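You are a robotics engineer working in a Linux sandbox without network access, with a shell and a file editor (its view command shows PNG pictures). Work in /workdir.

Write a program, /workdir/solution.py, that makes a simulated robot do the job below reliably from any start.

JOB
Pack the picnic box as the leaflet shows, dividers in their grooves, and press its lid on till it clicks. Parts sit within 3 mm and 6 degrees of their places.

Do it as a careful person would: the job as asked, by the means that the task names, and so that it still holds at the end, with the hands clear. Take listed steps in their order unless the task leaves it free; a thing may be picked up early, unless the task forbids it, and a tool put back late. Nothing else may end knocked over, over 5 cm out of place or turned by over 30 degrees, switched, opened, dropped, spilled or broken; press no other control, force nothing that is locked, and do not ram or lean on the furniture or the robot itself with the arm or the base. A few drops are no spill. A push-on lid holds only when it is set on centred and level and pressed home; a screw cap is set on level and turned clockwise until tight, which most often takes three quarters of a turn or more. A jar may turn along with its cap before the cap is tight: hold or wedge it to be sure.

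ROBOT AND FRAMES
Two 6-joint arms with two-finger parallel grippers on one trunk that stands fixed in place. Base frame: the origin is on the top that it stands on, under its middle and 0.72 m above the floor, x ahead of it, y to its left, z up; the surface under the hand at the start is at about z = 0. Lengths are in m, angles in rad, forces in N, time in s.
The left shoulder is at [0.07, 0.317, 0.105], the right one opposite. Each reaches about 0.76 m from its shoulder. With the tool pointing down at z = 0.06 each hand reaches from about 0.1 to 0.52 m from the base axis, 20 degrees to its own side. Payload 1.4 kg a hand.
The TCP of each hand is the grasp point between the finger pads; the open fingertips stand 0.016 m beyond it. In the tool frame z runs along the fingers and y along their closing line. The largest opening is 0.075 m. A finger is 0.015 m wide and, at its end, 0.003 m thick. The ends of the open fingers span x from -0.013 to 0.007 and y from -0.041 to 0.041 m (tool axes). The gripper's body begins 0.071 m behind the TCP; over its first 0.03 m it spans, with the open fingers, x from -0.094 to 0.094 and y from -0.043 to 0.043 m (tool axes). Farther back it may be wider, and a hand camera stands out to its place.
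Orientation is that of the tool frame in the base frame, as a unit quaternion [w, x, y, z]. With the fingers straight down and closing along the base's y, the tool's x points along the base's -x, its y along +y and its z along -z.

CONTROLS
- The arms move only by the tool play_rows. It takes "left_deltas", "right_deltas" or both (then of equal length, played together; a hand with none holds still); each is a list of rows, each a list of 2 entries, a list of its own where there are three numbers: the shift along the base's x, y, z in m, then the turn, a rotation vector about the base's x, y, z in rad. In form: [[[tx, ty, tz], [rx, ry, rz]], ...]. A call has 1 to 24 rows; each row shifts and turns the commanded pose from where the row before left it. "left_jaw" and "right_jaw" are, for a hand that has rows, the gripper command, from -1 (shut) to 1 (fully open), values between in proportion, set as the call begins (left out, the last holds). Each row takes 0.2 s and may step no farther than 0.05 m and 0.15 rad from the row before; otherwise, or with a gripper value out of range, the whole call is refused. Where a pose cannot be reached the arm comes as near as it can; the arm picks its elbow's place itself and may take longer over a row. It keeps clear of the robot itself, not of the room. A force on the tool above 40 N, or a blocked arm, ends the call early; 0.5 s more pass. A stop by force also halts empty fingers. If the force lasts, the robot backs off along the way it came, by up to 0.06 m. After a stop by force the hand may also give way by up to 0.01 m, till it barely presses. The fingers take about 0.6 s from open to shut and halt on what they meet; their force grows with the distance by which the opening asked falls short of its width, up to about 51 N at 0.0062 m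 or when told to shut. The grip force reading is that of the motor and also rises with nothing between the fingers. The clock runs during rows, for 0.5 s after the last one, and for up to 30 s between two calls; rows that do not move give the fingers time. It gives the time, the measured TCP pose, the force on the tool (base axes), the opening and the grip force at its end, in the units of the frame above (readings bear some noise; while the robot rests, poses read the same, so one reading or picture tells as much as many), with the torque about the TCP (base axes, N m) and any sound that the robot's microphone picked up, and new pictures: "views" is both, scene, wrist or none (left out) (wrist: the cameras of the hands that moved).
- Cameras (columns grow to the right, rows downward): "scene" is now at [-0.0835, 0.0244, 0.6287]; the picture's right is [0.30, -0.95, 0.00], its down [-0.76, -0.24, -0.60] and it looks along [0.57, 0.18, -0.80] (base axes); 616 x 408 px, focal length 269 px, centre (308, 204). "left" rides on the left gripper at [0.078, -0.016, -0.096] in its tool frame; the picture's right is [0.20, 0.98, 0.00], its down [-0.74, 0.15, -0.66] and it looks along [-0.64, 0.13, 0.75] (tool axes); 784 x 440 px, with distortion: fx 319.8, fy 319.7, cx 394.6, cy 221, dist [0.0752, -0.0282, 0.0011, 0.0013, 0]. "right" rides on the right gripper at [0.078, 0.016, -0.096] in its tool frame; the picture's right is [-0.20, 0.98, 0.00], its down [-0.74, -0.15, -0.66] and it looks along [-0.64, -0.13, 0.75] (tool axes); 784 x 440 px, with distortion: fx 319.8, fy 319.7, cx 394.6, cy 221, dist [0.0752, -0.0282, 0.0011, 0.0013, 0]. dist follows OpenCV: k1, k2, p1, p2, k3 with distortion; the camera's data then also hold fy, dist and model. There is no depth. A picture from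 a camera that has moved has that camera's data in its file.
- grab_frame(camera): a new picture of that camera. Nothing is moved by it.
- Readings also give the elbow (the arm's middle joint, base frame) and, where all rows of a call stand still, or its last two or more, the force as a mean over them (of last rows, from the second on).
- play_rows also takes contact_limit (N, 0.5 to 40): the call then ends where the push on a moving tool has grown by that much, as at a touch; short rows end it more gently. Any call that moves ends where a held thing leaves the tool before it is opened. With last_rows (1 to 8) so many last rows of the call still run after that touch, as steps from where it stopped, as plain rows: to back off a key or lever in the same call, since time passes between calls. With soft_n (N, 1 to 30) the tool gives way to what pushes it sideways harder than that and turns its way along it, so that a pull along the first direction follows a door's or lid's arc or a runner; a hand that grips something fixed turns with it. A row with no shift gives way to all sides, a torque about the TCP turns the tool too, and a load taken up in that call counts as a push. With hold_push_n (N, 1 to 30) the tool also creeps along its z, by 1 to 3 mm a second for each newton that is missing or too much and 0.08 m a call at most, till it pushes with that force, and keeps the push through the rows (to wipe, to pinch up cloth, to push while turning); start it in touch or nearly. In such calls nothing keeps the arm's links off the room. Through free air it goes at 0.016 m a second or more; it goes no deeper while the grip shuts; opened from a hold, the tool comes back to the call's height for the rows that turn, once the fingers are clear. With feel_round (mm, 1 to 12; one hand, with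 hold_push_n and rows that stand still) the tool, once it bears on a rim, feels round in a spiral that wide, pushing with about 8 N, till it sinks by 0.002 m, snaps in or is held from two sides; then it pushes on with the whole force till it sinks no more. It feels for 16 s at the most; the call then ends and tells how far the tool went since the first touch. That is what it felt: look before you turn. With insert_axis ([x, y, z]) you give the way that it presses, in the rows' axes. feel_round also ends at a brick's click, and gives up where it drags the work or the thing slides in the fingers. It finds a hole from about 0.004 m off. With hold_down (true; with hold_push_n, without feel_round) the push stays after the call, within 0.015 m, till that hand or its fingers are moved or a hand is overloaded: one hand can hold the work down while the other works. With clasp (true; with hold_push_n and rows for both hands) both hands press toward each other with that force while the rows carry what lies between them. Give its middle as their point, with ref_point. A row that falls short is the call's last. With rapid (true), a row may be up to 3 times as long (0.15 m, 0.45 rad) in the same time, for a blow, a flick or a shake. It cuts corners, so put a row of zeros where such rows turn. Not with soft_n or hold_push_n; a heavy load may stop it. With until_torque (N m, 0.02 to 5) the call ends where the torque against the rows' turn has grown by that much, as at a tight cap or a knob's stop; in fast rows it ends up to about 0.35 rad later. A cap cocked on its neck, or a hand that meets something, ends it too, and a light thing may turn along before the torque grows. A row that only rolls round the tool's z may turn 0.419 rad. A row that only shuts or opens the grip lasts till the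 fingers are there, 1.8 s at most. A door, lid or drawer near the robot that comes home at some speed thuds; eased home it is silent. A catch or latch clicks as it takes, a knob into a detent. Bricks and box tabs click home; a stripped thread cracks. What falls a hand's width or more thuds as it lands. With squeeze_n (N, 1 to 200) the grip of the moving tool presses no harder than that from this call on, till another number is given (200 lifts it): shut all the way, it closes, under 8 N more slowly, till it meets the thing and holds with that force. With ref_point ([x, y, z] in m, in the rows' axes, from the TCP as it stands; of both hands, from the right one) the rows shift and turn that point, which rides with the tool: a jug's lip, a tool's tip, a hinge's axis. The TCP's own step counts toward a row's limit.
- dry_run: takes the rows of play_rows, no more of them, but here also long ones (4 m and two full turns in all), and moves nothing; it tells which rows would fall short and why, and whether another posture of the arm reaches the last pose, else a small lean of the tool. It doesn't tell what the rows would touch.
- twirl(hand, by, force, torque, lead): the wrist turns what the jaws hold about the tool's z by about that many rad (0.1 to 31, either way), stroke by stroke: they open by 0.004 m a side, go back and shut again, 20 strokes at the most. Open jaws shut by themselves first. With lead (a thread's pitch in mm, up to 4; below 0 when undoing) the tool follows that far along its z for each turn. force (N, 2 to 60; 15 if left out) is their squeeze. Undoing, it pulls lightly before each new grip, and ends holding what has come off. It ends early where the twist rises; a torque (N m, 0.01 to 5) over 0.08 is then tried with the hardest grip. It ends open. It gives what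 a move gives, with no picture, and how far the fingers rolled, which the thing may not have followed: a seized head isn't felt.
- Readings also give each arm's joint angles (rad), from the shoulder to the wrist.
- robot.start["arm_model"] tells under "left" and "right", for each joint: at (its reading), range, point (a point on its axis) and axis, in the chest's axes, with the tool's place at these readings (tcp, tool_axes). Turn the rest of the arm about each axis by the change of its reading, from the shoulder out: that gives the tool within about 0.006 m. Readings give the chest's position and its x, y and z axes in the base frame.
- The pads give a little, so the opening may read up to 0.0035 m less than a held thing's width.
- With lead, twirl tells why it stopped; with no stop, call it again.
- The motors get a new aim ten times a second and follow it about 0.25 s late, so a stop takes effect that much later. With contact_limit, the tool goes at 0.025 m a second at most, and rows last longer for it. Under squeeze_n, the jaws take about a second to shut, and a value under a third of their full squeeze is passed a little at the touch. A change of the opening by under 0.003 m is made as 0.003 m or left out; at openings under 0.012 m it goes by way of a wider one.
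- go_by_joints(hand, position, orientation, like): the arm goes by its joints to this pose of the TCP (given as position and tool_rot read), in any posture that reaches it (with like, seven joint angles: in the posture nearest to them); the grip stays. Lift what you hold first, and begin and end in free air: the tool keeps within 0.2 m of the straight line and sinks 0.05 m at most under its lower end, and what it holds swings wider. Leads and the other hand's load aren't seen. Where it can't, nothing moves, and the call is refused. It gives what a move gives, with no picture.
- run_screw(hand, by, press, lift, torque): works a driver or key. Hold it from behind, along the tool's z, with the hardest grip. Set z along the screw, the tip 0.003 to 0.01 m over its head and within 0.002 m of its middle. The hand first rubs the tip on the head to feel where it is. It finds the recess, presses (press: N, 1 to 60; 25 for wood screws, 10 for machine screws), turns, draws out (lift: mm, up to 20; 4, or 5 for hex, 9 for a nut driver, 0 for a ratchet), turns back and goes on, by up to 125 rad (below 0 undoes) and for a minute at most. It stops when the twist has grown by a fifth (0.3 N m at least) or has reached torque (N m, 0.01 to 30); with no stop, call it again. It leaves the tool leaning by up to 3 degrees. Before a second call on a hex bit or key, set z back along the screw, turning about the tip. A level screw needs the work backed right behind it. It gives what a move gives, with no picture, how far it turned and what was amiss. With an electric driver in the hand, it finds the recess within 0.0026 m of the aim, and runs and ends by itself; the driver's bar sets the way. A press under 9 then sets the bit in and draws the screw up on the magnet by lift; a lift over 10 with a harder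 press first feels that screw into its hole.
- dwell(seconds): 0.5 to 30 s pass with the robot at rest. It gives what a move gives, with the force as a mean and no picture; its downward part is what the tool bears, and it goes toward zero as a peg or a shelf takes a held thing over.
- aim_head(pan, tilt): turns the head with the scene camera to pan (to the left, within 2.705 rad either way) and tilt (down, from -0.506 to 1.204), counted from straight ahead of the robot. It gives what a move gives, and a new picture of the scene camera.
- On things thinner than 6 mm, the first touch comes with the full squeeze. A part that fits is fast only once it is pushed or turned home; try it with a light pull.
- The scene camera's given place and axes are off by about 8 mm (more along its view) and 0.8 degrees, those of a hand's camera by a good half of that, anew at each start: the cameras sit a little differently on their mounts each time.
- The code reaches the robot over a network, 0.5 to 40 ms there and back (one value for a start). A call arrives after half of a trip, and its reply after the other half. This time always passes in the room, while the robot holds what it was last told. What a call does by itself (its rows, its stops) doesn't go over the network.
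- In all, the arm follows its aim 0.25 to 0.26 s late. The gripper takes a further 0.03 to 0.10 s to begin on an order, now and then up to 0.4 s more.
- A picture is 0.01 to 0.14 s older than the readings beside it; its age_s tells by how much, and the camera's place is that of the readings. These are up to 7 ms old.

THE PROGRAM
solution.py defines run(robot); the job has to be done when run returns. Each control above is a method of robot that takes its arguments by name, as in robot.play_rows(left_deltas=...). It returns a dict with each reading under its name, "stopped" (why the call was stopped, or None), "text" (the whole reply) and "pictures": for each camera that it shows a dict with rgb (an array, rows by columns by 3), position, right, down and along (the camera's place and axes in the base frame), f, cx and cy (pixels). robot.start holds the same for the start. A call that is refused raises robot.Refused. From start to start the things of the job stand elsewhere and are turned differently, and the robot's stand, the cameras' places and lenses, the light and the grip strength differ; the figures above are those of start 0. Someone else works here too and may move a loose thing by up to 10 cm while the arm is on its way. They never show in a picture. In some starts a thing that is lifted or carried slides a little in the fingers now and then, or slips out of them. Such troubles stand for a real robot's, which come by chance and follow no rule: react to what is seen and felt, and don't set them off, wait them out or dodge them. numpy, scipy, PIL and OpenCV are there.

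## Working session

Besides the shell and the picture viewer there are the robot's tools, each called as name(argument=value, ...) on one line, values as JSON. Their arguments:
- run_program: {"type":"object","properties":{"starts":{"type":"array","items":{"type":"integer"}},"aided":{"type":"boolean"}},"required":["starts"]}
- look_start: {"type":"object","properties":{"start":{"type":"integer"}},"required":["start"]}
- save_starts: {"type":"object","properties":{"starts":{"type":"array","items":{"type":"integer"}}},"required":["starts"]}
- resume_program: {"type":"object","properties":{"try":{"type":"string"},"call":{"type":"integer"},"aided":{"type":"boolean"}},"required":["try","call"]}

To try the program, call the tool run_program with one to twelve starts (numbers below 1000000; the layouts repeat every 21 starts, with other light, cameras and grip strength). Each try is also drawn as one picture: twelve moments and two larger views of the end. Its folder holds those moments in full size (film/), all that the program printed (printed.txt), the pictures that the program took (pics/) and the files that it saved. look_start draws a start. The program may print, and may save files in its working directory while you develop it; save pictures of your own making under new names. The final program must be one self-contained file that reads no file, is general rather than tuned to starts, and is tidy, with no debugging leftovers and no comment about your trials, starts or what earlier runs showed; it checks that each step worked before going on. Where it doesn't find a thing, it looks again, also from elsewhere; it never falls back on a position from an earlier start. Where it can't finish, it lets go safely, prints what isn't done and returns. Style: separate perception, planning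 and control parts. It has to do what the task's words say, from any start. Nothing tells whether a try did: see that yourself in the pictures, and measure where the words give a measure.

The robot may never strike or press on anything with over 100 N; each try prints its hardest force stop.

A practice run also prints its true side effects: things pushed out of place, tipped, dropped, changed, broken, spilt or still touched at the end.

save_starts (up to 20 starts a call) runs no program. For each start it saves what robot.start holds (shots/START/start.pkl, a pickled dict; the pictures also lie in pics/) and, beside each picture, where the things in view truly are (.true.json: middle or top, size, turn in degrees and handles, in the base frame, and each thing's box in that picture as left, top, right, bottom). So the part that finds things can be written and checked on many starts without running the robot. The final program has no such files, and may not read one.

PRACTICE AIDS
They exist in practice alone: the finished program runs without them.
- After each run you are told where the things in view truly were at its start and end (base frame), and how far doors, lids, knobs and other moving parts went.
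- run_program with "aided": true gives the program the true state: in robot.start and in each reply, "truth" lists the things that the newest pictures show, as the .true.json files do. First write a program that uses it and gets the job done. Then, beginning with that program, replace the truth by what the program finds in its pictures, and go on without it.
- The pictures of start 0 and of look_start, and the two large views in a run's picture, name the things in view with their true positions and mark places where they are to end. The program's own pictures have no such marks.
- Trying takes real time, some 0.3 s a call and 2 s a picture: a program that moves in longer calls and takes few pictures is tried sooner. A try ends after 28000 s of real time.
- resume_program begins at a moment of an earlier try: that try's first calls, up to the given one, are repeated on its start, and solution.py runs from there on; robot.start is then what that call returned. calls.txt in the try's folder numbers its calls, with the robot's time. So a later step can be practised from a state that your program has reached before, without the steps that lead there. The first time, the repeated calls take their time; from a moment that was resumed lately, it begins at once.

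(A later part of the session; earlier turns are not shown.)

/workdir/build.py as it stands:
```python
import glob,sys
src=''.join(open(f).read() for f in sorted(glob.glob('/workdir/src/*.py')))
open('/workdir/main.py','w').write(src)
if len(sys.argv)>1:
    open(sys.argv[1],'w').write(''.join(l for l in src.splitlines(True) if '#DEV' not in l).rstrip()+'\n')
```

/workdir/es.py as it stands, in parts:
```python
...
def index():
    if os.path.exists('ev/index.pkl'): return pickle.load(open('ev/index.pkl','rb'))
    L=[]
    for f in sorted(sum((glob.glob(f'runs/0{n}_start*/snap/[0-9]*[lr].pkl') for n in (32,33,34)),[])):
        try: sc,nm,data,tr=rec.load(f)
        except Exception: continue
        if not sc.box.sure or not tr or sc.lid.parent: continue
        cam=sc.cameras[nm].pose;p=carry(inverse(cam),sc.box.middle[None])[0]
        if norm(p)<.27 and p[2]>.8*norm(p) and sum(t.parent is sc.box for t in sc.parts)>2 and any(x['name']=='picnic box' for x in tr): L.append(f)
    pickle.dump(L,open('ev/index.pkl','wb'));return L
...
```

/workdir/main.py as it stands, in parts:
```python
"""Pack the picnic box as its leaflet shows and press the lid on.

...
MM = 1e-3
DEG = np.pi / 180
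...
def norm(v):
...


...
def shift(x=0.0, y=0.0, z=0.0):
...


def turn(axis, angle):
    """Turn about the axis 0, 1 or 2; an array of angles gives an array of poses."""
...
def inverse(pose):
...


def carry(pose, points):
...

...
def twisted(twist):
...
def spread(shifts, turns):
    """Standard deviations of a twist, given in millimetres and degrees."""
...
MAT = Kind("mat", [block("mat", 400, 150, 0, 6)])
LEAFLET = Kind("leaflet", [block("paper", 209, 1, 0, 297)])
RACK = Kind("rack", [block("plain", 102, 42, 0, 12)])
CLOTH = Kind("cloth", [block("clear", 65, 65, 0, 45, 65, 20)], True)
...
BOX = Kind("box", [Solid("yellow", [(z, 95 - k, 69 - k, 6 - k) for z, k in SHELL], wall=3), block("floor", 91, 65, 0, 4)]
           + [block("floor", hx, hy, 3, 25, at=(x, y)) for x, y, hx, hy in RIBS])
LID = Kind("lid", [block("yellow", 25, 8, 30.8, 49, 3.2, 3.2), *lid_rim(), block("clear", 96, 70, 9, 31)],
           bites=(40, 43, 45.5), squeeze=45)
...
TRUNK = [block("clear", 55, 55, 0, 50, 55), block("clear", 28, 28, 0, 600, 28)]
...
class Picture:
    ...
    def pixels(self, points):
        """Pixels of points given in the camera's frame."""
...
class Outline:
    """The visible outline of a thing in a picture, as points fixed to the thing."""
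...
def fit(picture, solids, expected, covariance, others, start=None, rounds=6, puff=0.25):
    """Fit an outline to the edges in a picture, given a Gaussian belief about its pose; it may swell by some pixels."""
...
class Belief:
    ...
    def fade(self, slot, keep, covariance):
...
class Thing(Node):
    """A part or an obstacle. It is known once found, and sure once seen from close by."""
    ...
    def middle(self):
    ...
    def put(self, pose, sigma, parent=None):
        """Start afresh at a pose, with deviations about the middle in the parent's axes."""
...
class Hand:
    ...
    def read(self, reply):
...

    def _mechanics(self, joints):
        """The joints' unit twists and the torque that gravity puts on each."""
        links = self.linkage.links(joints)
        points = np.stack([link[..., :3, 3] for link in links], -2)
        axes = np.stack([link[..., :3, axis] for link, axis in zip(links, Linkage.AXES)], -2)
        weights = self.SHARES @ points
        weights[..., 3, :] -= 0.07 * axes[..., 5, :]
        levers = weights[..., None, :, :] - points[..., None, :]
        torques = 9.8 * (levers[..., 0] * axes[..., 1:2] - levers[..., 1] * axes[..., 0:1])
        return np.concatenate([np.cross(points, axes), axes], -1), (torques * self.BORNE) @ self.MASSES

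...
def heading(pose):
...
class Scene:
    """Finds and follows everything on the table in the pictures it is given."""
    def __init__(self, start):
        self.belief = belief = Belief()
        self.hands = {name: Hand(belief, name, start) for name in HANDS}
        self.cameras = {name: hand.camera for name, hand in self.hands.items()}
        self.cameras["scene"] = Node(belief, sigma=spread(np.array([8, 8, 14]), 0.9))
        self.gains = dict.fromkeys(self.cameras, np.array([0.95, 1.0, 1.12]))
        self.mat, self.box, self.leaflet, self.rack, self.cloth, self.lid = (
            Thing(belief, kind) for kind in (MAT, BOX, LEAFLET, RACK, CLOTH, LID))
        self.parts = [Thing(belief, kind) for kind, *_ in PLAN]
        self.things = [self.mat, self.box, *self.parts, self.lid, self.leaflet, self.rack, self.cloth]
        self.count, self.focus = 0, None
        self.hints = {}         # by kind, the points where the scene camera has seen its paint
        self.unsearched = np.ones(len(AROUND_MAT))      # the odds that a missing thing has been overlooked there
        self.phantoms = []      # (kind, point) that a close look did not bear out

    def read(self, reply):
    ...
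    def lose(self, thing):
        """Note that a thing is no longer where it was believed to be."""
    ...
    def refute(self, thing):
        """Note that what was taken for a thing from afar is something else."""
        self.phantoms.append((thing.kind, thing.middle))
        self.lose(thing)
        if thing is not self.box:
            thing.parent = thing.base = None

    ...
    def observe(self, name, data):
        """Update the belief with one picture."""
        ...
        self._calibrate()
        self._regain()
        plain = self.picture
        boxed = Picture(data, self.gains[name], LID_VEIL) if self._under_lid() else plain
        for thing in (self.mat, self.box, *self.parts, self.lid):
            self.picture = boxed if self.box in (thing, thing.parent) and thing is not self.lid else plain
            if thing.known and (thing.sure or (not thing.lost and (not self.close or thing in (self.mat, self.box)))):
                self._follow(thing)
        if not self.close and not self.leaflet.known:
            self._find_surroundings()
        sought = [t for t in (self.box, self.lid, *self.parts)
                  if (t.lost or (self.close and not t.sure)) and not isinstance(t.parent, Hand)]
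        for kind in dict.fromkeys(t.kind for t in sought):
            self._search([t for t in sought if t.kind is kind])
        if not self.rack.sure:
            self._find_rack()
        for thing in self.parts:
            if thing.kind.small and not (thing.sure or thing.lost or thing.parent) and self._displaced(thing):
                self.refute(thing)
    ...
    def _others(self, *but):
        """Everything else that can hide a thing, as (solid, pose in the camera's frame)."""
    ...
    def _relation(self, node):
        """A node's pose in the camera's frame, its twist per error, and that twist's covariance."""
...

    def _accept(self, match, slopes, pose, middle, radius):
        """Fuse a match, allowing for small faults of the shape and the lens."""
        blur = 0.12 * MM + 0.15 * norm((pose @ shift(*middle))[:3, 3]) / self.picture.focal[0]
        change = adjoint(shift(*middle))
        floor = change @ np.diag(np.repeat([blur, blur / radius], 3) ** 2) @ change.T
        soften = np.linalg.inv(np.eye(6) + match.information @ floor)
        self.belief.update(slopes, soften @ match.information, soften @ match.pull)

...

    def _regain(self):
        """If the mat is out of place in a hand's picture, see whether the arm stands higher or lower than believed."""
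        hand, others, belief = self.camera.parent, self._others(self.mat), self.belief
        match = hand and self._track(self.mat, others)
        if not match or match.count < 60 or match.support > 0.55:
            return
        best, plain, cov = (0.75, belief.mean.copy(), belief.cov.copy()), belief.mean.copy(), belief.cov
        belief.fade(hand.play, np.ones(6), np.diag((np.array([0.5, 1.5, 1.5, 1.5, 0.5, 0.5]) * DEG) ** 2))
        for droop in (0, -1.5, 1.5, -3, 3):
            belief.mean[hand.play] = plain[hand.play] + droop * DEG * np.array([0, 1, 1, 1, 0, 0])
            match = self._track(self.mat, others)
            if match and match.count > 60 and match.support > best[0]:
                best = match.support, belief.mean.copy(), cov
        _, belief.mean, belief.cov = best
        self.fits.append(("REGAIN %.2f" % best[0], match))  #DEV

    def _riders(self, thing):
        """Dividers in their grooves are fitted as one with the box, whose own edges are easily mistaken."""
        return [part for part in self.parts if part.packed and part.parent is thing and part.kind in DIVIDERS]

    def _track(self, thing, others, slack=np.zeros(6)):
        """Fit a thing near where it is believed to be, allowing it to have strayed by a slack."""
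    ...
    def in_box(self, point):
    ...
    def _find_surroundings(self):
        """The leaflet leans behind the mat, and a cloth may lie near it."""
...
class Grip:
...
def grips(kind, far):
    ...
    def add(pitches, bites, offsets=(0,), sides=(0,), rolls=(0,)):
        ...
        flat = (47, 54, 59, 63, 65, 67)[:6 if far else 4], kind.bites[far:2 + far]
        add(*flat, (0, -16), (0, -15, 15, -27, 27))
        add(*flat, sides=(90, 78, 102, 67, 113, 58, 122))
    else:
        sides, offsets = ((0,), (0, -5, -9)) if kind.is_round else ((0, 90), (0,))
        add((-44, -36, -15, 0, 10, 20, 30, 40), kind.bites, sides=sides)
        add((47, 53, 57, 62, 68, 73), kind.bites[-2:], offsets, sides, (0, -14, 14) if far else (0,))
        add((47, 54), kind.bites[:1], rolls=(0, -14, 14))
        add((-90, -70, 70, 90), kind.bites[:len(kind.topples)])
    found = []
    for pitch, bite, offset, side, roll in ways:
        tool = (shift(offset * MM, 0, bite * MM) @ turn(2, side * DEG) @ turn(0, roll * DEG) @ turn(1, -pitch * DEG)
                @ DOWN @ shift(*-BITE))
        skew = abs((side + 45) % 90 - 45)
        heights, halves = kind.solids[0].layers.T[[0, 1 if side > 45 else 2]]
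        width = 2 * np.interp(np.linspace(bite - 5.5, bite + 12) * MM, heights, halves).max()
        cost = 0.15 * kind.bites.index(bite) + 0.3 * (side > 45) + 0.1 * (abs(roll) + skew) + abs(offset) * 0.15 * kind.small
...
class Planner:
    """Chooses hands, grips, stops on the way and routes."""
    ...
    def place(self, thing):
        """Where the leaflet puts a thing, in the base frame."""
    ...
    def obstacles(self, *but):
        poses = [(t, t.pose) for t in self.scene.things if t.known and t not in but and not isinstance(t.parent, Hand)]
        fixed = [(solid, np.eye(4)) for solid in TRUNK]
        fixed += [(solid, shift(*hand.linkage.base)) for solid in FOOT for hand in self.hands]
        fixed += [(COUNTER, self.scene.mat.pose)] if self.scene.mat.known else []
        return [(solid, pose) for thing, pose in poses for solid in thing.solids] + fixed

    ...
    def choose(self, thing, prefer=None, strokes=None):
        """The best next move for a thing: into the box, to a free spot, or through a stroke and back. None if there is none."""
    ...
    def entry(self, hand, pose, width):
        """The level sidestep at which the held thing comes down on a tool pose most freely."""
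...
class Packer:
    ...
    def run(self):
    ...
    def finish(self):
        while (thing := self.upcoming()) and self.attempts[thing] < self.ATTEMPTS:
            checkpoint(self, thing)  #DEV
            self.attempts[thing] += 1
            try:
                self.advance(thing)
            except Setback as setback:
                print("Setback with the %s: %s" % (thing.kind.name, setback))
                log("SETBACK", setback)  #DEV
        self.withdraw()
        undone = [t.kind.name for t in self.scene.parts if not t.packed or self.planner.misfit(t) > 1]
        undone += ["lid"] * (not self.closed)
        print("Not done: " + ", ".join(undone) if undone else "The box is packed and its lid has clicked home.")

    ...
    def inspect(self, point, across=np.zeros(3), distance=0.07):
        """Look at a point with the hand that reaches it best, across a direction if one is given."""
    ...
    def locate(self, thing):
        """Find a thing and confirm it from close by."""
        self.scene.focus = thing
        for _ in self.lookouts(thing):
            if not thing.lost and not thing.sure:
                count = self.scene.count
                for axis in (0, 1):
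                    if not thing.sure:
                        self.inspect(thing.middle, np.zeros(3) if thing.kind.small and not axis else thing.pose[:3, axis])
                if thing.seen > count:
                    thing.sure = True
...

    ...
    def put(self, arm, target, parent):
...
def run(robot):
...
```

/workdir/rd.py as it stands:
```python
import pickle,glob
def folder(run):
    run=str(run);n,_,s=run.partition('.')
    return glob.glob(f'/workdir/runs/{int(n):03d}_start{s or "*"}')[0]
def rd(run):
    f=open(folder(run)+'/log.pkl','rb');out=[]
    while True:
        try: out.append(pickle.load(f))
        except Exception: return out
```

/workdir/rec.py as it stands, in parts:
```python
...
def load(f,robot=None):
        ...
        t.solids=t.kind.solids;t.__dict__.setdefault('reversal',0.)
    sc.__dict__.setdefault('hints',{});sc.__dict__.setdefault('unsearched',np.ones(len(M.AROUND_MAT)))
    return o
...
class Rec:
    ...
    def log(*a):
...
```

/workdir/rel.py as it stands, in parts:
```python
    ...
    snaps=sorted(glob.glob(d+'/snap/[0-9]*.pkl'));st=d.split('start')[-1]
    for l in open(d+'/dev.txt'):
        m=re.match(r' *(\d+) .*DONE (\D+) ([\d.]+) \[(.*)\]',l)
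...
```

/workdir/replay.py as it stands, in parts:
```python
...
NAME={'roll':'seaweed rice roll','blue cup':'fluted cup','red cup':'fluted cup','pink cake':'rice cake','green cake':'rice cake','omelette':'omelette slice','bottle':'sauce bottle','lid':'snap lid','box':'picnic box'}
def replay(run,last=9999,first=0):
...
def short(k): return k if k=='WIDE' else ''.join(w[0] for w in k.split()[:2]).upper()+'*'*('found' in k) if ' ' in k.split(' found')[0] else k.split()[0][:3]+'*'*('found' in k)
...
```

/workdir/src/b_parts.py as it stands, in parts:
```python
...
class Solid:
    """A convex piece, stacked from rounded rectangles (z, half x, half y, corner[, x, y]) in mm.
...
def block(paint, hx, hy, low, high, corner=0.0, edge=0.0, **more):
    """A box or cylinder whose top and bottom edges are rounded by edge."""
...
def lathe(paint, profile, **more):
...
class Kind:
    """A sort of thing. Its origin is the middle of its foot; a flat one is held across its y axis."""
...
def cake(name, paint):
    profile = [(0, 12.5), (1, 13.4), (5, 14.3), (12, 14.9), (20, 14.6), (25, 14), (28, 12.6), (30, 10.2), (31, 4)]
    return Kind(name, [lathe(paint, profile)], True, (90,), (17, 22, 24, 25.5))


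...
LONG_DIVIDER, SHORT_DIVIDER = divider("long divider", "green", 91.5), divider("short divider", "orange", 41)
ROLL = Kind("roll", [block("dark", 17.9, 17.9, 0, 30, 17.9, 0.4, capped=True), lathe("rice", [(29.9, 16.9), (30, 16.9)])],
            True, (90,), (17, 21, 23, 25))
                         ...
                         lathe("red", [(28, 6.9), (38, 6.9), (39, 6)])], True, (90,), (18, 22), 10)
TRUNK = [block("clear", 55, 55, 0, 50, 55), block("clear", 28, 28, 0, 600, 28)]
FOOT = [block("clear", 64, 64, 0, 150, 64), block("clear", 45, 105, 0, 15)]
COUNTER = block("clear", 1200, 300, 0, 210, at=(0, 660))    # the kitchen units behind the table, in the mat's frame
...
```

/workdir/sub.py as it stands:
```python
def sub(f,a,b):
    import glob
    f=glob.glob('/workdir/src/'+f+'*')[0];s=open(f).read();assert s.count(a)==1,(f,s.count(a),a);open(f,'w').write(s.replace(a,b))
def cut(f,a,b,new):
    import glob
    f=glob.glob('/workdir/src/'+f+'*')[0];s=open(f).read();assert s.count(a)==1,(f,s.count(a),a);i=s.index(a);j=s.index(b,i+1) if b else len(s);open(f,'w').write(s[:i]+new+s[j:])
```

View /workdir/v/a.png

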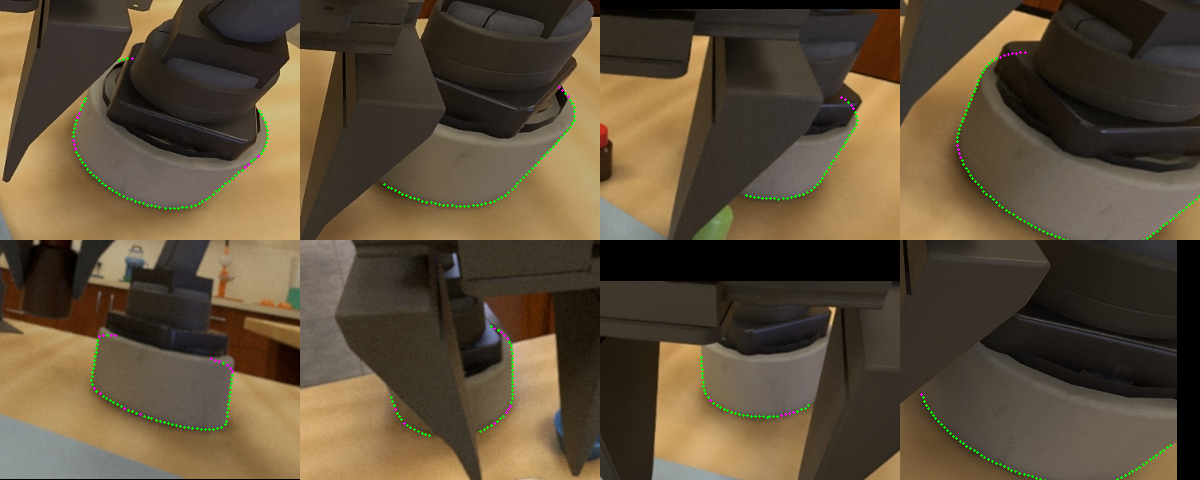

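```bash
cd /workdir && cp -r src src_bak3 && cat > e.py <<'EOF'
from sub import *
sub('b','TRUNK = [block("clear", 55, 55, 0, 50, 55), block("clear", 28, 28, 0, 600, 28)]',
 '''TRUNK = Kind("trunk", [block("mat", 50, 50, 0, 45, 50), block("plain", 37, 37, 45, 62, 8), block("plain", 40, 40, 62, 90, 40),
                       block("plain", 28, 28, 90, 300, 28), block("clear", 28, 28, 300, 600, 28)])''')
sub('d','''        self.mat, self.box, self.leaflet, self.rack, self.cloth, self.lid = (
            Thing(belief, kind) for kind in (MAT, BOX, LEAFLET, RACK, CLOTH, LID))
''','''        self.mat, self.box, self.leaflet, self.rack, self.cloth, self.lid, self.trunk = (
            Thing(belief, kind) for kind in (MAT, BOX, LEAFLET, RACK, CLOTH, LID, TRUNK))
        self.trunk.put(np.eye(4), spread(0.5, 0.01))    # the base frame stands on it
''')
sub('d','self.leaflet, self.rack, self.cloth]','self.leaflet, self.rack, self.cloth, self.trunk]')
sub('d','''        if not self.close and not self.leaflet.known:
            self._find_surroundings()
''','''        self._anchor()
        if not self.close and not self.leaflet.known:
            self._find_surroundings()
''')
cut('d','    def _regain(self):','    def _riders(self','''    def _anchor(self):
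        """Tie the belief to the base frame by the foot of the robot's trunk."""
        pose, slopes, _ = self._relation(self.trunk)
        match = self._track(self.trunk, self._others(self.trunk)) if not self.close or norm(pose[:3, 3]) < 0.3 else None
        self.fits.append(("trunk", match))  #DEV
        if match and match.support > 0.8 and match.count > (60 if self.close else 16):
            self._accept(match, slopes, pose, np.zeros(3), 0.05, 1 * MM)

    def _regain(self):
        """If the mat is out of place in a hand's picture, see whether the arm stands otherwise than believed."""
        hand, others, belief = self.camera.parent, self._others(self.mat), self.belief
        match = hand and self._track(self.mat, others)
        if not match or match.count < 60 or match.support > 0.75:
            return
        plain = belief.mean.copy(), belief.cov.copy()
        best = self._agreement(match) + 0.12, *plain
        belief.mean, belief.cov = (array.copy() for array in plain)
        hand.mistrust()
        wary, (pose, _, covariance) = belief.cov.copy(), self._relation(self.mat)
        root = np.linalg.cholesky(covariance + 1e-12 * np.eye(6))
        ways = np.linalg.svd(Outline(self.picture, MAT.solids, pose, others).slopes(pose) @ root, full_matrices=False)[2]
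        for way in (0 * ways[0], *ways[:3], *-ways[:3]):
            belief.mean, belief.cov = plain[0].copy(), wary.copy()
            near = fit(self.picture, MAT.solids, pose @ twisted(1.5 * root @ way), covariance, others)
            other = near and fit(self.picture, MAT.solids, pose, covariance, others, near.pose)
            if other and other.count > 60 and other.support > max(0.75, match.support + 0.1):
                best = max(best, (self._agreement(other), belief.mean, belief.cov), key=lambda entry: entry[0])
            if best[0] > 0.92:
                break
        _, belief.mean, belief.cov = best
        self.fits.append(("REGAIN %.2f" % best[0] + "!" * (best[1] is not plain[0]), match))  #DEV

    def _agreement(self, match):
        """Take in a match of the mat, and tell how well the mat and the box then agree with the picture."""
        pose, slopes, _ = self._relation(self.mat)
        self._accept(match, slopes, pose, MAT.middle, MAT.radius)
        box = self.box.known and self._track(self.box, self._others(self.box, *self._riders(self.box)))
        return (match.support + box.support) / 2 if box and box.count > 80 else match.support

''')
sub('d','''    def _accept(self, match, slopes, pose, middle, radius):
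        """Fuse a match, allowing for small faults of the shape and the lens."""
        blur = 0.12 * MM + 0.15''','''    def _accept(self, match, slopes, pose, middle, radius, fault=0.12 * MM):
        """Fuse a match, allowing for small faults of the shape and the lens."""
        blur = fault + 0.15''')
sub('d','''    def _mechanics(self, joints):''','''    def mistrust(self):
        """Allow for the arm being bent otherwise than it has seemed so far."""
        for slot, degrees in ((self.offsets, np.ones(6)), (self.play, np.array([0.3, 0.8, 0.8, 0.8, 0.3, 0.3]))):
            self.belief.fade(slot, np.ones(6), np.diag((degrees * DEG) ** 2))
        self.belief.fade(self.footing, np.ones(6), np.diag(spread(3, 0.3) ** 2))

    def _mechanics(self, joints):''')
sub('e','''        fixed = [(solid, np.eye(4)) for solid in TRUNK]
        fixed += [(solid''','''        fixed = [(solid''')
sub('f','''                    if not thing.sure:
                        self.inspect(''','''                    if not (thing.sure or thing.lost):
                        self.inspect(''')
sub('d','''        self.phantoms.append((thing.kind, thing.middle))
        self.lose(thing)
''','''        self.phantoms += [(thing.kind, thing.middle)] if thing.known else []
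        self.lose(thing)
''')
sub('f','''            except Setback as setback:
                print("Setback with''','''            except (Setback, ValueError) as setback:
                log("ERROR", __import__("traceback").format_exc()) if isinstance(setback, ValueError) else 0  #DEV
                print("Setback with''')
s=open('rec.py').read()
s=s.replace("    sc.__dict__.setdefault('hints'","    if not hasattr(sc,'trunk'): sc.trunk=M.Thing(sc.belief,M.TRUNK);sc.trunk.put(np.eye(4),M.spread(20,.01));sc.things.append(sc.trunk)\n    sc.__dict__.setdefault('hints'")
open('rec.py','w').write(s)
EOF
python3 e.py && python3 build.py && python3 replay.py 35.87 0 70 2>&1 | cut -c1-200 | head -50; cat t_scene.py
```

```text
0 s tru67 lea84 box*100 lid*93 LD*80 SD*78 rol*100 rol*100 rol*96 rol*95 BC*100 RC*100 PC*98 GC*100 ome*100 ome*96 bot*96
3 l fin96 R025 box84 LD*100 SD*97 BC*90
6 l fin98 box94 rol*100 RC*85
10 l T err(-1.3 1.3 -1.0) true(223.4 84.9 20.0) t0/0 fin96 box99 LD*95 SD*95 ome*85 bot*99
13 l T err(-1.1 1.0 -0.9) true(223.4 84.9 20.0) t0/0 fin96 LD100 bot100
16 l T err(-1.0 1.0 -0.9) true(223.4 84.9 20.0) t0/0 LD96 WIDE ome90 bot100
20 l T err(-1.0 1.0 -1.0) true(223.4 84.9 20.0) t0/0 LD97 ome88 bot99
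22 l T err(-1.1 1.0 -0.9) true(223.4 84.9 20.0) t0/0 LD96 ome80 bot100 PC*64
24 l T err(-1.0 1.0 -0.9) true(223.4 84.9 20.0) t0/0 LD94 ome84 bot99
26 l T err(-1.0 1.0 -0.9) true(223.4 84.9 20.0) t0/0 LD99 ome100 bot97
28 l T err(-1.0 1.0 -0.9) true(223.4 84.9 20.0) t0/0 LD98 ome96 bot100
33 l H err(-1.6 0.2 0.4) true(-16.3 -20.5 92.0) t2/3 box96 LD100 rol93
35 s SD50 rol5 rol9 rol20 PC28 GC100 ome0 lid70 tru73 box*98 PC*92
38 l box92 LD98 BC92
41 l box99 LD99 rol96 RC83
44 l H err(-1.3 0.6 0.7) true(19.8 -18.4 94.0) t4/5 box100 LD99 rol97 RC84
46 s SD59 rol5 rol0 PC98 GC100 ome0 lid38 tru67 box*95 rol*79
49 l box90 LD98 BC87 SD*100
52 l H err(-1.2 0.1 0.4) true(-8.5 -21.2 76.0) t1/2 box98 LD100 rol95 BC89
55 s SD45 rol0 rol13 PC92 GC100 ome0 lid61 tru63 box*100 ome*92
58 l box91 LD99 BC84 SD*100
61 l H err(-1.8 0.7 0.5) true(-7.1 -21.2 77.0) t2/2 box96 LD99 rol96 BC89
64 s SD59 rol9 rol9 PC92 GC100 ome88 lid68 tru42 box*100
67 l box89 LD97 BC74 SD*100
70 l H err(-1.4 0.4 0.7) true(-7.8 -21.9 77.0) t2/2 box99 LD100 rol95 WIDE BC93
from main import *
import pickle,glob,time,json,sys
from mont import mont
from viz import draw
np.set_printoptions(linewidth=200,suppress=True,precision=1)
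ims=[];lab=[]
NAME={'roll':'seaweed rice roll','blue cup':'fluted cup','red cup':'fluted cup','pink cake':'rice cake','green cake':'rice cake','omelette':'omelette slice','bottle':'sauce bottle','lid':'snap lid'}
for d in (['shots/'+a for a in sys.argv[1:]] or sorted(glob.glob('shots/*'),key=lambda s:int(s[6:]))):
    st=pickle.load(open(d+'/start.pkl','rb'));sc=Scene(st);t=time.time();sc.observe('scene',st['pictures']['scene']);t=time.time()-t
    tr=[th for th in json.load(open(d+'/pics/000_scene.true.json'))['things'] if 'size' in th];o='';errs=[]
    straight=st['left_position'][0]>.3
    tr+=[dict(name='box',centre=[.36,-.102,.019] if straight else [.394,.239,.019],yaw=-90 if straight else -135),dict(name='mat',centre=[.35,-.03,.003] if straight else [.438,.297,.003],yaw=-90 if straight else -135)]
    if sc.mat.known:
        X=shift(*tr[-1]['centre'][:2])@turn(2,tr[-1]['yaw']*DEG)@inverse(sc.mat.pose);o+=' (%.0f)'%(norm(X[:3,:3]@sc.mat.middle+X[:3,3]-sc.mat.middle)*1e3)
    for th in [sc.mat,sc.box,*sc.parts,sc.lid]:
        c=[x for x in tr if x['name']==NAME.get(th.kind.name,th.kind.name)]
        if not th.known: o+=f' -{th.kind.name}';continue
        if not c: o+=f' ?{th.kind.name}';continue
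        mid=carry(X,th.middle[None])[0];x=min(c,key=lambda x:norm(np.array(x['centre'])-mid));e=norm(np.array(x['centre'])-mid)*1e3;errs.append(e)
        dy=(heading(th.pose)/DEG-x['yaw']+90)%180-90 if th.kind.radius>.035 else 0
        if e>10 or abs(dy)>6: o+=f' !{th.kind.name}({e:.0f},{dy:.0f})'
        else: tr.remove(x)
    print(d[6:],f'{t:.1f}s err {np.median(errs or [0]):.1f}',o,'| left:',[x['name'][-5:] for x in tr if 'box' in x and x['name'] in NAME.values()]);ims.append(draw(sc,1.5));lab.append(d)
mont(ims[:4],'v/a.png',2,1,labels=lab)
```

```bash
cd /workdir && cat > a.py <<'EOF'
import os;os.environ['OMP_NUM_THREADS']='1'
import glob,pickle,json,sys
from main import *
np.set_printoptions(linewidth=200,suppress=True,precision=1)
Scene._search=lambda s,w:None
Scene._find_surroundings=lambda s:None
def job(d):
    st=pickle.load(open(d+'/start.pkl','rb'));sc=Scene(st);a=Scene._anchor;Scene._anchor=lambda s:None;sc.observe('scene',st['pictures']['scene']);Scene._anchor=a
    straight=st['left_position'][0]>.3
    T=shift(*([.35,-.03] if straight else [.438,.297]))@turn(2,(-90 if straight else -135)*DEG)
    err=lambda:(sc.mat.pose@inverse(T))[:2,3]*1e3
    e0=err();sc._anchor();m=sc.fits[-1][1];e1=err()
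    im=cv2.cvtColor(sc.picture.rgb.clip(0,255).astype('u1'),cv2.COLOR_RGB2BGR);c=sc.picture.pixels(carry(inverse(sc.camera.pose),np.array([[0,0,.045]])))[0].astype(int)
    im=cv2.resize(cv2.copyMakeBorder(im,200,200,200,200,0)[c[1]+160:c[1]+240,c[0]+160:c[0]+240],None,fx=2.5,fy=2.5,interpolation=cv2.INTER_CUBIC)
    if m:
        o,e,s,miss,sw=m.dbg
        for u,k,dd in zip(o.pixels,s,miss): cv2.circle(im,tuple(np.round((u-c+40.5)*2.5-.5).astype(int)),1,(0,255,0) if k>.1 and abs(dd)<1 else (255,0,255),-1)
    return d[6:],m and (round(float(m.support),2),m.count),e0,e1,im
import multiprocessing as mp
with mp.Pool(2) as p: R=p.map(job,sorted(glob.glob('shots/*'),key=lambda s:int(s[6:]))[:32])
for r in R: print(*r[:4],end=' | ')
print('\nrms',np.sqrt(np.mean([norm(r[2])**2 for r in R])),np.sqrt(np.mean([norm(r[3])**2 for r in R])))
cv2.imwrite('v/a.png',np.vstack([np.hstack([r[4] for r in R[i:i+8]]) for i in range(0,32,8)]))
EOF
time python3 a.py
```

```text
0 (0.69, 32) [ 3.2 -4.8] [ 3.2 -4.8] | 1 (0.66, 29) [-2.8  3.6] [-2.8  3.6] | 2 (0.68, 28) [-2.3 -7.5] [-2.3 -7.5] | 3 (0.68, 31) [9.3 1. ] [9.3 1. ] | 4 (0.64, 28) [-0.9  6.6] [-0.9  6.6] | 5 (0.71, 31) [ 16.5 -11.1] [ 16.5 -11.1] | 6 (1.0, 17) [-7.1 -3. ] [2.9 1.2] | 7 (0.69, 29) [6.3 2.2] [6.3 2.2] | 8 (0.96, 23) [7.  1.4] [3.9 1.6] | 9 (1.0, 19) [-4.1  0.4] [3.8 2.1] | 10 (0.84, 32) [ 4.2 -8. ] [ 2.3 -4.9] | 11 None [-3.4  5.2] [-3.4  5.2] | 12 (1.0, 15) [-4.4 14. ] [-4.4 14. ] | 13 (0.47, 32) [12.8  4.7] [12.8  4.7] | 14 (0.86, 21) [11.1  0.7] [0.8 1.6] | 15 (0.7, 33) [-0.8  3.6] [-0.8  3.6] | 16 (0.8, 30) [1.4 4.5] [1.4 4.5] | 17 (0.73, 33) [ 4.9 -5.4] [ 4.9 -5.4] | 18 (0.79, 29) [0.5 2. ] [0.5 2. ] | 19 (0.59, 17) [-3.2  1.9] [-3.2  1.9] | 20 (0.61, 31) [2.4 2. ] [2.4 2. ] | 21 (0.71, 28) [ 4.3 -6.8] [ 4.3 -6.8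] | 22 (0.74, 31) [ 5.9 11.1] [ 5.9 11.1] | 23 (0.66, 29) [-10.6  -4.5] [-10.6  -4.5] | 24 (0.68, 31) [8.  2.1] [8.  2.1] | 25 (0.68, 28) [3.5 9.6] [3.5 9.6] | 26 (0.77, 30) [5.4 4.7] [5.4 4.7] | 27 (0.64, 33) [5.5 7.2] [5.5 7.2] | 28 (0.96, 27) [6.9 5.2] [3.9 1.3] | 29 (0.73, 30) [4.1 7.4] [4.1 7.4] | 30 (0.89, 28) [-2.6 -1.9] [2.3 0.8] | 31 (0.71, 28) [  3.3 -12.1] [  3.3 -12.1] | 
rms 8.923480944279387 8.352821261810403
real	0m10.004s
user	0m17.615s
sys	0m0.613s
```

View /workdir/v/a.png

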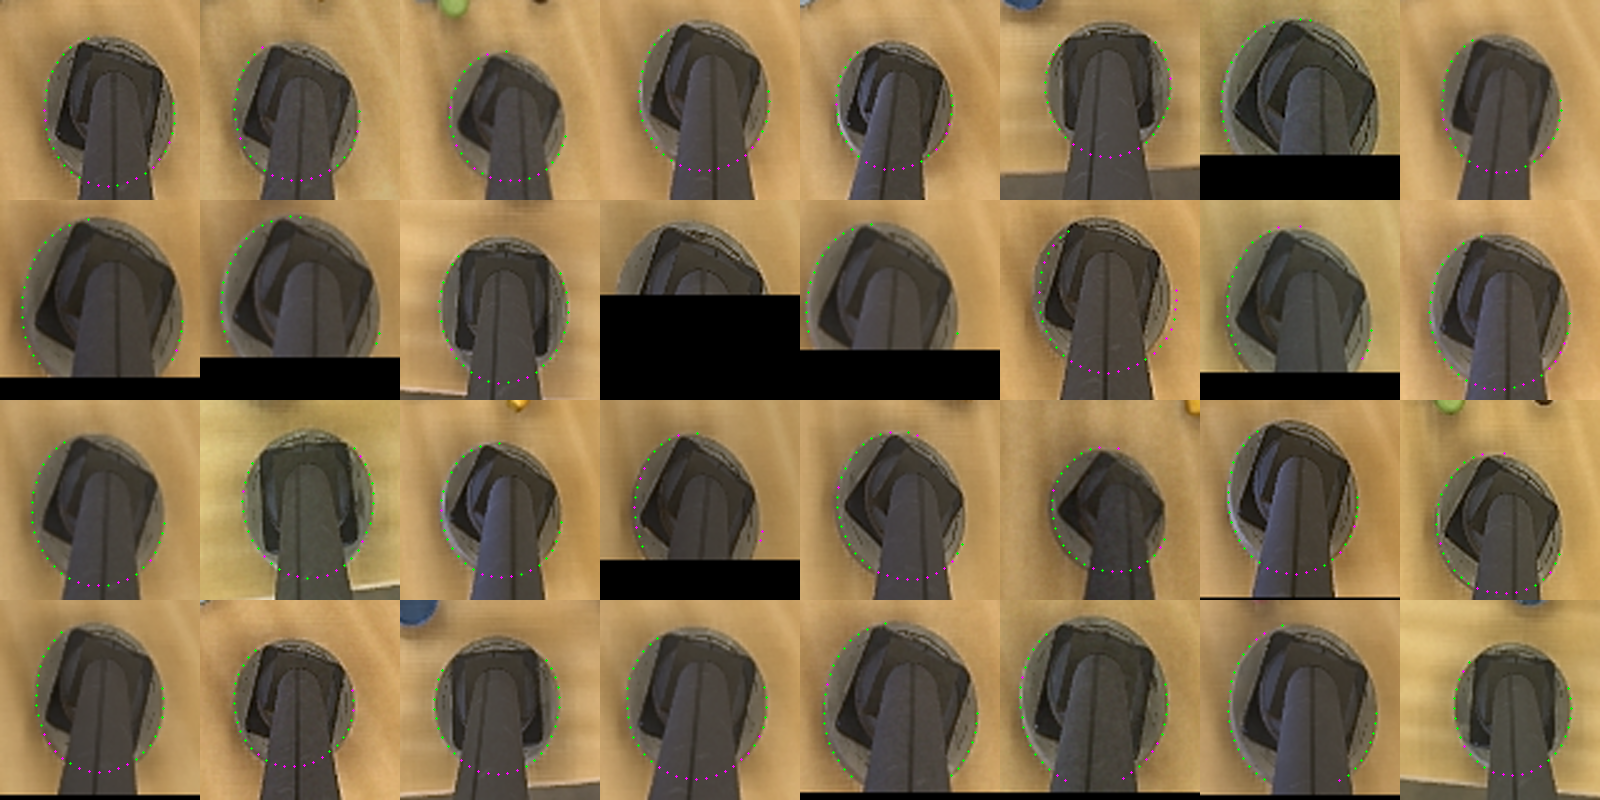

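```bash
cd /workdir && cat > e.py <<'EOF'
from sub import *
cut('b','TRUNK = Kind(','FOOT = [','''TRUNK = Kind("trunk", [block("mat", 50, 50, 0, 45, 50), block("plain", 35, 35, 45, 60, 8), block("clear", 42, 42, 45, 90, 42),
                       Solid("plain", [(60, 25, 25, 20, 0, 0), (500, 18, 18, 5, -110, 0)]), block("clear", 26, 26, 90, 600, 26)])
''')
sub('d','match.count > (60 if self.close else 16)','match.count > (60 if self.close else 12)')
EOF
python3 e.py && python3 build.py && python3 a.py
```

```text
0 (0.9, 31) [ 3.2 -4.8] [3.9 1.2] | 1 (0.77, 31) [-2.8  3.6] [-2.8  3.6] | 2 (0.79, 29) [-2.3 -7.5] [-2.3 -7.5] | 3 (0.83, 30) [9.3 1. ] [1.3 0.9] | 4 (0.85, 27) [-0.5  6.3] [2.4 0.7] | 5 (0.92, 25) [ 16.5 -11.1] [ 4.6 -5.1] | 6 (0.88, 34) [-7.1 -3. ] [3.  1.2] | 7 (0.83, 30) [6.3 2.2] [3.9 0.7] | 8 (0.94, 36) [7.  1.4] [3.7 1.6] | 9 (0.94, 35) [-4.1  0.4] [3.4 1.9] | 10 (0.94, 31) [ 4.2 -8. ] [ 2.4 -4.7] | 11 (0.9, 20) [-3.4  5.2] [5.  0.8] | 12 (0.9, 31) [-4.4 14. ] [4.8 3.3] | 13 (0.65, 31) [12.8  4.7] [12.8  4.7] | 14 (0.81, 32) [11.1  0.7] [3.8 1. ] | 15 (0.81, 32) [-0.8  3.6] [3.5 2.5] | 16 (0.85, 33) [1.4 4.5] [4.  1.9] | 17 (0.81, 31) [ 4.9 -5.4] [ 4.  -1.1] | 18 (0.86, 29) [0.5 2. ] [3.2 2.8] | 19 (0.54, 28) [-3.2  1.9] [-3.2  1.9] | 20 (0.88, 32) [2.4 2. ] [1.4 2.7] | 21 (0.54, 28) [ 4.3 -6.8] [ 4.3 -6.8] | 22 (0.84, 32) [ 5.9 11.1] [3.6 2.6] | 23 (0.87, 30) [-10.6  -4.5] [1.3 1.3] | 24 (0.81, 31) [8.  2.1] [ 1.9 -1. ] | 25 (0.71, 28) [3.5 9.6] [3.5 9.6] | 26 (0.72, 29) [5.4 4.7] [5.4 4.7] | 27 (0.84, 32) [5.5 7.2] [4. 2.] | 28 (0.86, 35) [6.9 5.2] [3.8 1.5] | 29 (0.8, 35) [4.1 7.4] [4.1 7.4] | 30 (0.89, 36) [-2.6 -1.9] [2.3 0.8] | 31 (0.83, 29) [  3.3 -12.1] [ 3.1 -2.7] | 
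rms 8.916439495706586 5.522303841051673
```

```bash
cd /workdir && python3 - <<'EOF'
from sub import *
sub('d','if match and match.support > 0.8 and match.count > (60 if self.close else 12):','if match and match.support > 0.7 + 0.1 * self.close and match.count > (60 if self.close else 12):')
EOF
python3 build.py; cat > a.py <<'EOF'
from replay import *
for n,nm,sc,truth in replay('35.93',371,363):
    print(n,nm,' '.join(f'{short(k)}{m.support*100:.0f}/{m.count}' if m else k for k,m in sc.fits if m),sc.trunk.pose[:3,3]*1e3)
    t=sc.parts[8]
    if n>=367:
        pl=Planner(sc);t0=time.time();m=pl.choose(t);print(t.middle*1e3,m and (m.hand.name,m.cost,np.arccos(-(t.pose@m.tool)[2,2])/DEG),time.time()-t0)
        for dx,dy in((-10,0),(-15,-5),(-20,-10),(0,-30),(-10,-55),(-30,15),(-70,30)):
            b=t.base.copy();t.base=shift(dx*MM,dy*MM)@b;m=pl.choose(t);print('  ',dx,dy,norm((t.middle-sc.trunk.pose[:3,3])[:2])*1e3,m and (m.hand.name,m.cost,np.arccos(-(t.pose@m.tool)[2,2])/DEG));t.base=b
EOF
python3 a.py
```

```text
367 left mat100/118 ome100/55 tru83/47 PC*98/41 [0. 0. 0.]
[59.5 49.1 14.4] ('right', (np.float64(10.255193679267386), np.float64(0.0005041419624722578)), np.float64(23.713875299790352)) 9.902501344680786
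   -10 0 69.711172154535 None
   -15 -5 62.64017056278788 None
   -20 -10 55.56918582371975 None
   0 -30 62.48289525406852 None
   -10 -55 49.84657387001751 None
   -30 15 70.55185102252713 ('right', (np.float64(10.621726695193704), np.float64(0.0005039308327603811)), np.float64(22.941918562770184))
   -70 30 79.78519812028097 ('right', (np.float64(10.937421034363144), np.float64(0.0007865066991738882)), np.float64(22.941918562770184))
371 right fin93/190 mat96/203 PC100/26 ome100/26 tru88/43 [0. 0. 0.]
[58.9 47.5 13.4] None 0.5000030994415283
   -10 0 68.19883853008533 None
   -15 -5 61.128564412858886 None
   -20 -10 54.05849792124661 None
   0 -30 61.45766445901806 None
   -10 -55 49.46953712249128 None
   -30 15 68.89128082831671 None
   -70 30 78.32505046599208 None
```

```bash
cd /workdir && python3 - <<'EOF'
from sub import *
sub('d','match.count > (60 if self.close else 12):','match.count > (35 if self.close else 12):')
EOF
python3 build.py; python3 a.py
```

```text
367 left mat100/118 ome100/55 tru83/47 PC*98/41 [-13.7  -4.6   2.2]
[59.5 49.  14.4] ('right', (np.float64(10.148681478050214), np.float64(0.0005141758982661407)), np.float64(23.571332321700876)) 8.322920083999634
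   -10 0 82.85794013913292 ('right', (np.float64(10.1485424389018), np.float64(0.0005141758982661407)), np.float64(23.571332321700876))
   -15 -5 75.81285748120688 ('right', (np.float64(10.148274647815878), np.float64(0.0005141758982661407)), np.float64(23.571332321700876))
   -20 -10 68.77310866051816 None
   0 -30 76.90093387212399 ('right', (np.float64(10.147963110624085), np.float64(0.0005141758982661407)), np.float64(23.571332321700876))
   -10 -55 63.20828638338945 None
   -30 15 81.05863489262745 None
   -70 30 83.65322462497821 ('right', (np.float64(10.936800367343725), np.float64(0.0007081957778192864)), np.float64(23.040430559681724))
371 right fin93/190 mat96/203 PC93/45 ome100/26 tru81/43 [-15.2  -6.4   0.1]
[58.9 47.7 13.4] None 0.4115486145019531
   -10 0 83.81924298134453 None
   -15 -5 76.77561994510403 None
   -20 -10 69.73755187805517 None
   0 -30 77.86367339583487 None
   -10 -55 64.05811680370311 None
   -30 15 81.9181503075183 None
   -70 30 84.16322894975573 ('right', (np.float64(10.862087352041549), np.float64(0.0003402210686809723)), np.float64(21.0864160329097))
```

```bash
cd /workdir && python3 - <<'EOF'
from sub import *
sub('e','add((-90, -70, 70, 90), kind.bites[:len(kind.topples)])','add((-135, -115, -90, -70, -55, 70, 90, 115, 135), kind.bites[:len(kind.topples)])')
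EOF
python3 build.py; cat > a.py <<'EOF'
from replay import *
for n,nm,sc,truth in replay('35.93',371,363):
    t=sc.parts[8]
    if n>=371:
        pl=Planner(sc)
        def show(tag):
            t0=time.time();m=pl.choose(t);print('  ',tag,'%.0f'%(norm((t.middle-sc.trunk.pose[:3,3])[:2])*1e3),m and (m.hand.name,np.round(m.cost,4),int(np.arccos(-(t.pose@m.tool)[2,2])/DEG),m.spot is not None and np.round(m.spot[2,2],1)),'%.0fs'%(time.time()-t0),flush=True)
        show('as is');b=t.base.copy();c=t.middle
        for yaw in range(45,360,45):
            t.base=shift(*c)@turn(2,yaw*DEG)@shift(*-c)@b;show(yaw)
        for dx,dy in((-15,-5),(-10,-55),(-30,15)):
            t.base=shift(dx*MM,dy*MM)@b;show((dx,dy))
EOF
python3 a.py
```

```text
   as is 92 ('left', array([8.9, 0. ]), 34, np.float64(-0.2)) 6s
   45 92 ('left', array([8.3, 0. ]), 18, np.float64(-0.2)) 6s
   90 92 ('left', array([8., 0.]), 15, np.float64(-0.2)) 6s
   135 92 ('left', array([7.8, 0. ]), 15, np.float64(-0.2)) 6s
   180 92 ('left', array([8.4, 0. ]), 30, np.float64(-0.2)) 6s
   225 92 ('left', array([7.9, 0. ]), 13, np.float64(-0.2)) 6s
   270 92 ('left', array([8.3, 0. ]), 16, np.float64(-0.2)) 5s
   315 92 ('left', array([7.8, 0. ]), 13, np.float64(-0.2)) 5s
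   (-15, -5) 77 ('left', array([8.9, 0. ]), 34, np.float64(-0.2)) 5s
   (-10, -55) 64 None 0s
   (-30, 15) 82 ('left', array([9., 0.]), 34, np.float64(-0.2)) 6s
```

```bash
cd /workdir && cat > bias.py <<'EOF'
"""bias.py run.. : est-true (box frame) of held things at the 35 mm hover/at release, and of packed things before the lid, from snapshots"""
import sys,glob,re,rec,numpy as np
from main import *
from replay import NAME
np.set_printoptions(linewidth=200,suppress=True,precision=2)
R={}
def err(sc,t,truth):
    b=[x for x in truth or [] if x['name']=='picnic box']
    if not b: return
    b=b[0];yaw=b['yaw']+180*round((heading(sc.box.pose)/DEG-b['yaw'])/180);TB=shift(*b['centre'][:2],.006)@turn(2,yaw*DEG)
    e=carry(inverse(sc.box.pose),t.middle[None])[0]
    c=[carry(inverse(TB),np.array([x['centre']]))[0] for x in truth if x['name']==NAME.get(t.kind.name,t.kind.name)]
    if not c: return
    p=min(c,key=lambda q:norm(q-e))
    if norm(p-e)<.007: return (e-p)*1e3,p
for n in sys.argv[1:]:
  for d in sorted(glob.glob(f'runs/{int(n):03d}_start*')):
    fs=sorted(glob.glob(d+'/snap/[0-9]*[lr].pkl'));prev=None;done=False
    log=open(d+'/dev.txt').read();N=[int(x) for x in re.findall(r'^ *(\d+) .*DONE',log,re.M)];RV=[int(x) for x in re.findall(r'^ *(\d+) .*REVIEW \d',log,re.M)]
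    num=[int(f[-9:-5]) for f in fs]
    for k in N:
        if k not in num: continue
        i=num.index(k);sc,nm,data,tr=rec.load(fs[i-1]);t=sc.hands[nm].held
        if t is None or not t.kind.small or not sc.in_box(t.middle): continue
        eye=carry(inverse(sc.box.pose),sc.camera.pose[None,:3,3])[0] if hasattr(sc.camera,'pose') else None
        q=err(sc,t,tr);name=t.kind.name.split()[-1]
        if q:
            s=(q[1]-eye)[:2];s/=norm(s);R.setdefault(('held',name),[]).append(np.r_[q[0],q[0][:2]@s,np.cross(np.r_[s,0],q[0])[2]])
            idx=sc.things.index(t)
            if i+1<len(fs):
                s2,_,_,_=rec.load(fs[i+1]);tr2=rec.load(fs[i])[3];t2=s2.things[idx];q2=t2.parent is s2.box and err(s2,t2,tr2)
                if q2:
                    R.setdefault(('left',name),[]).append(np.r_[q2[0],q2[0][:2]@s,np.cross(np.r_[s,0],q2[0])[2]])
                    pl=carry(inverse(s2.box.pose),Planner(s2).place(t2)[None,:3,3])[0];o=np.r_[(q2[1]-pl)[:2]*1e3,0];R.setdefault(('TRUE',name),[]).append(np.r_[o,o[:2]@s,np.cross(np.r_[s,0],o)[2]])
    for k in RV[:1]:
        i=num.index(k);sc=rec.load(fs[i+1])[0];tr=rec.load(fs[i])[3]
        for t in sc.parts:
            q=err(sc,t,tr)
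            if q: R.setdefault(('review',t.kind.name.split()[-1]),[]).append(np.r_[q[0],0,0])
for k in sorted(R): v=np.array(R[k]);print(k,len(v),'mean u v z along across',v.mean(0),'sd',v.std(0))
EOF
python3 bias.py 35
```

```text
('TRUE', 'bottle') 9 mean u v z along across [ 0.63 -0.47  0.   -0.53  0.49] sd [0.72 0.57 0.   0.71 0.67]
('TRUE', 'cake') 20 mean u v z along across [-0.41 -0.08  0.   -0.63  0.32] sd [1.26 1.01 0.   1.27 0.82]
('TRUE', 'cup') 21 mean u v z along across [-0.76 -0.13  0.    0.76  0.08] sd [0.82 0.6  0.   0.83 0.61]
('TRUE', 'omelette') 18 mean u v z along across [ 0.57 -0.12  0.   -0.26  0.11] sd [0.92 0.64 0.   1.04 0.65]
('TRUE', 'roll') 44 mean u v z along across [-0.03 -1.11  0.   -1.12 -0.18] sd [0.78 1.   0.   0.99 0.74]
('held', 'bottle') 9 mean u v z along across [-0.13  0.63  0.09  0.1  -0.54] sd [0.9  0.51 0.38 0.96 0.5 ]
('held', 'cake') 20 mean u v z along across [ 0.08  0.4  -0.54  0.74 -0.36] sd [1.07 0.93 0.86 0.99 0.73]
('held', 'cup') 21 mean u v z along across [ 0.43  0.17  0.67 -0.4  -0.09] sd [0.87 0.69 0.59 0.9  0.68]
('held', 'omelette') 18 mean u v z along across [-0.61  0.38 -0.1  -0.01 -0.05] sd [0.84 0.63 0.64 0.97 0.83]
('held', 'roll') 44 mean u v z along across [ 0.2   0.93 -0.72  0.94 -0.06] sd [0.64 1.09 0.5  0.99 0.79]
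('left', 'bottle') 9 mean u v z along across [-0.11  0.42 -0.47  0.03 -0.38] sd [0.53 0.51 0.01 0.52 0.55]
('left', 'cake') 20 mean u v z along across [-0.07  0.33 -0.42  0.31 -0.33] sd [0.8  0.51 0.21 0.7  0.55]
('left', 'cup') 21 mean u v z along across [-0.13  0.19  0.56  0.14 -0.19] sd [0.58 0.51 0.04 0.59 0.49]
('left', 'omelette') 18 mean u v z along across [-0.43  0.25 -0.52  0.1  -0.12] sd [0.4  0.33 0.02 0.56 0.43]
('left', 'roll') 44 mean u v z along across [-0.01  0.58  0.02  0.51  0.12] sd [0.52 0.55 0.03 0.54 0.59]
('review', 'bottle') 9 mean u v z along across [-0.01  0.34 -0.46  0.    0.  ] sd [0.53 0.5  0.05 0.   0.  ]
('review', 'cake') 18 mean u v z along across [-0.39  0.61  0.73  0.    0.  ] sd [0.59 0.54 0.06 0.   0.  ]
('review', 'cup') 18 mean u v z along across [-0.25  0.32  0.68  0.    0.  ] sd [0.59 0.53 0.11 0.   0.  ]
('review', 'divider') 18 mean u v z along across [-0.03  0.48 -0.05  0.    0.  ] sd [0.52 0.4  0.13 0.   0.  ]
('review', 'omelette') 18 mean u v z along across [-0.15  0.53 -0.52  0.    0.  ] sd [0.37 0.42 0.06 0.   0.  ]
('review', 'roll') 36 mean u v z along across [-0.08  0.42  0.05  0.    0.  ] sd [0.58 0.43 0.09 0.   0.  ]
```

```bash
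cd /workdir && sed -i 's/for n in (32,33,34))/for n in (34,35))/' es.py && mv ev/index.pkl ev/index_old.pkl && time python3 eh.py && python3 - <<'EOF'
from sub import *
sub('b','block("dark", 17.9, 17.9, 0, 30, 17.9, 0.4, capped=True), lathe("rice", [(29.9, 16.9), (30, 16.9)])','block("dark", 17.85, 17.85, 0, 29.75, 17.85, 0.4, capped=True), lathe("rice", [(29.65, 16.9), (29.75, 16.9)])')
sub('b','(25, 14), (28, 12.6), (30, 10.2), (31, 4)]','(24.9, 14), (27.8, 12.6), (29.75, 10.2), (30.75, 4)]')
EOF
python3 build.py && python3 eh.py
```

```text
roll 119 depth err 0.62 swell -0.14 top -0.13 side -0.05 foot -0.13 dent 2.3 [0.8, 0.13, 0.12, 0.22, 0.14, 0.35]
cup 69 depth err -0.46 swell 0.23 top 0.22 side 0.39 foot -0.01 dent 0.9 [0.81, 0.13, 0.14, 0.17, 0.11, 0.61]
cake 82 depth err 0.57 swell -0.03 top -0.10 side 0.08 foot -0.09 dent 2.8 [1.02, 0.21, 0.2, 0.25, 0.19, 1.01]
omelette 92 depth err -0.50 swell -0.04 top -0.04 side -0.01 foot -0.04 dent 2.2 [1.74, 0.16, 0.17, 0.17, 0.15, 0.48]
bottle 36 depth err -0.27 swell 0.08 top 0.08 side 0.08 foot 0.07 dent 0.5 [0.88, 0.06, 0.05, 0.05, 0.07, 0.16]
roll 120 depth err 0.51 swell -0.08 top -0.08 side -0.04 foot -0.09 dent 2.3 [0.74, 0.12, 0.12, 0.2, 0.13, 0.34]
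cup 69 depth err -0.47 swell 0.23 top 0.23 side 0.41 foot -0.00 dent 0.9 [0.83, 0.14, 0.14, 0.18, 0.11, 0.61]
cake 79 depth err 0.66 swell -0.00 top -0.04 side 0.07 foot -0.03 dent 2.8 [0.99, 0.2, 0.19, 0.23, 0.18, 1.01]
omelette 92 depth err -0.50 swell -0.04 top -0.04 side -0.01 foot -0.04 dent 2.2 [1.74, 0.16, 0.17, 0.17, 0.15, 0.48]
bottle 36 depth err -0.27 swell 0.08 top 0.08 side 0.08 foot 0.07 dent 0.5 [0.88, 0.06, 0.05, 0.05, 0.07, 0.16]
real	3m17.992s
user	5m22.566s
sys	0m8.605s
```

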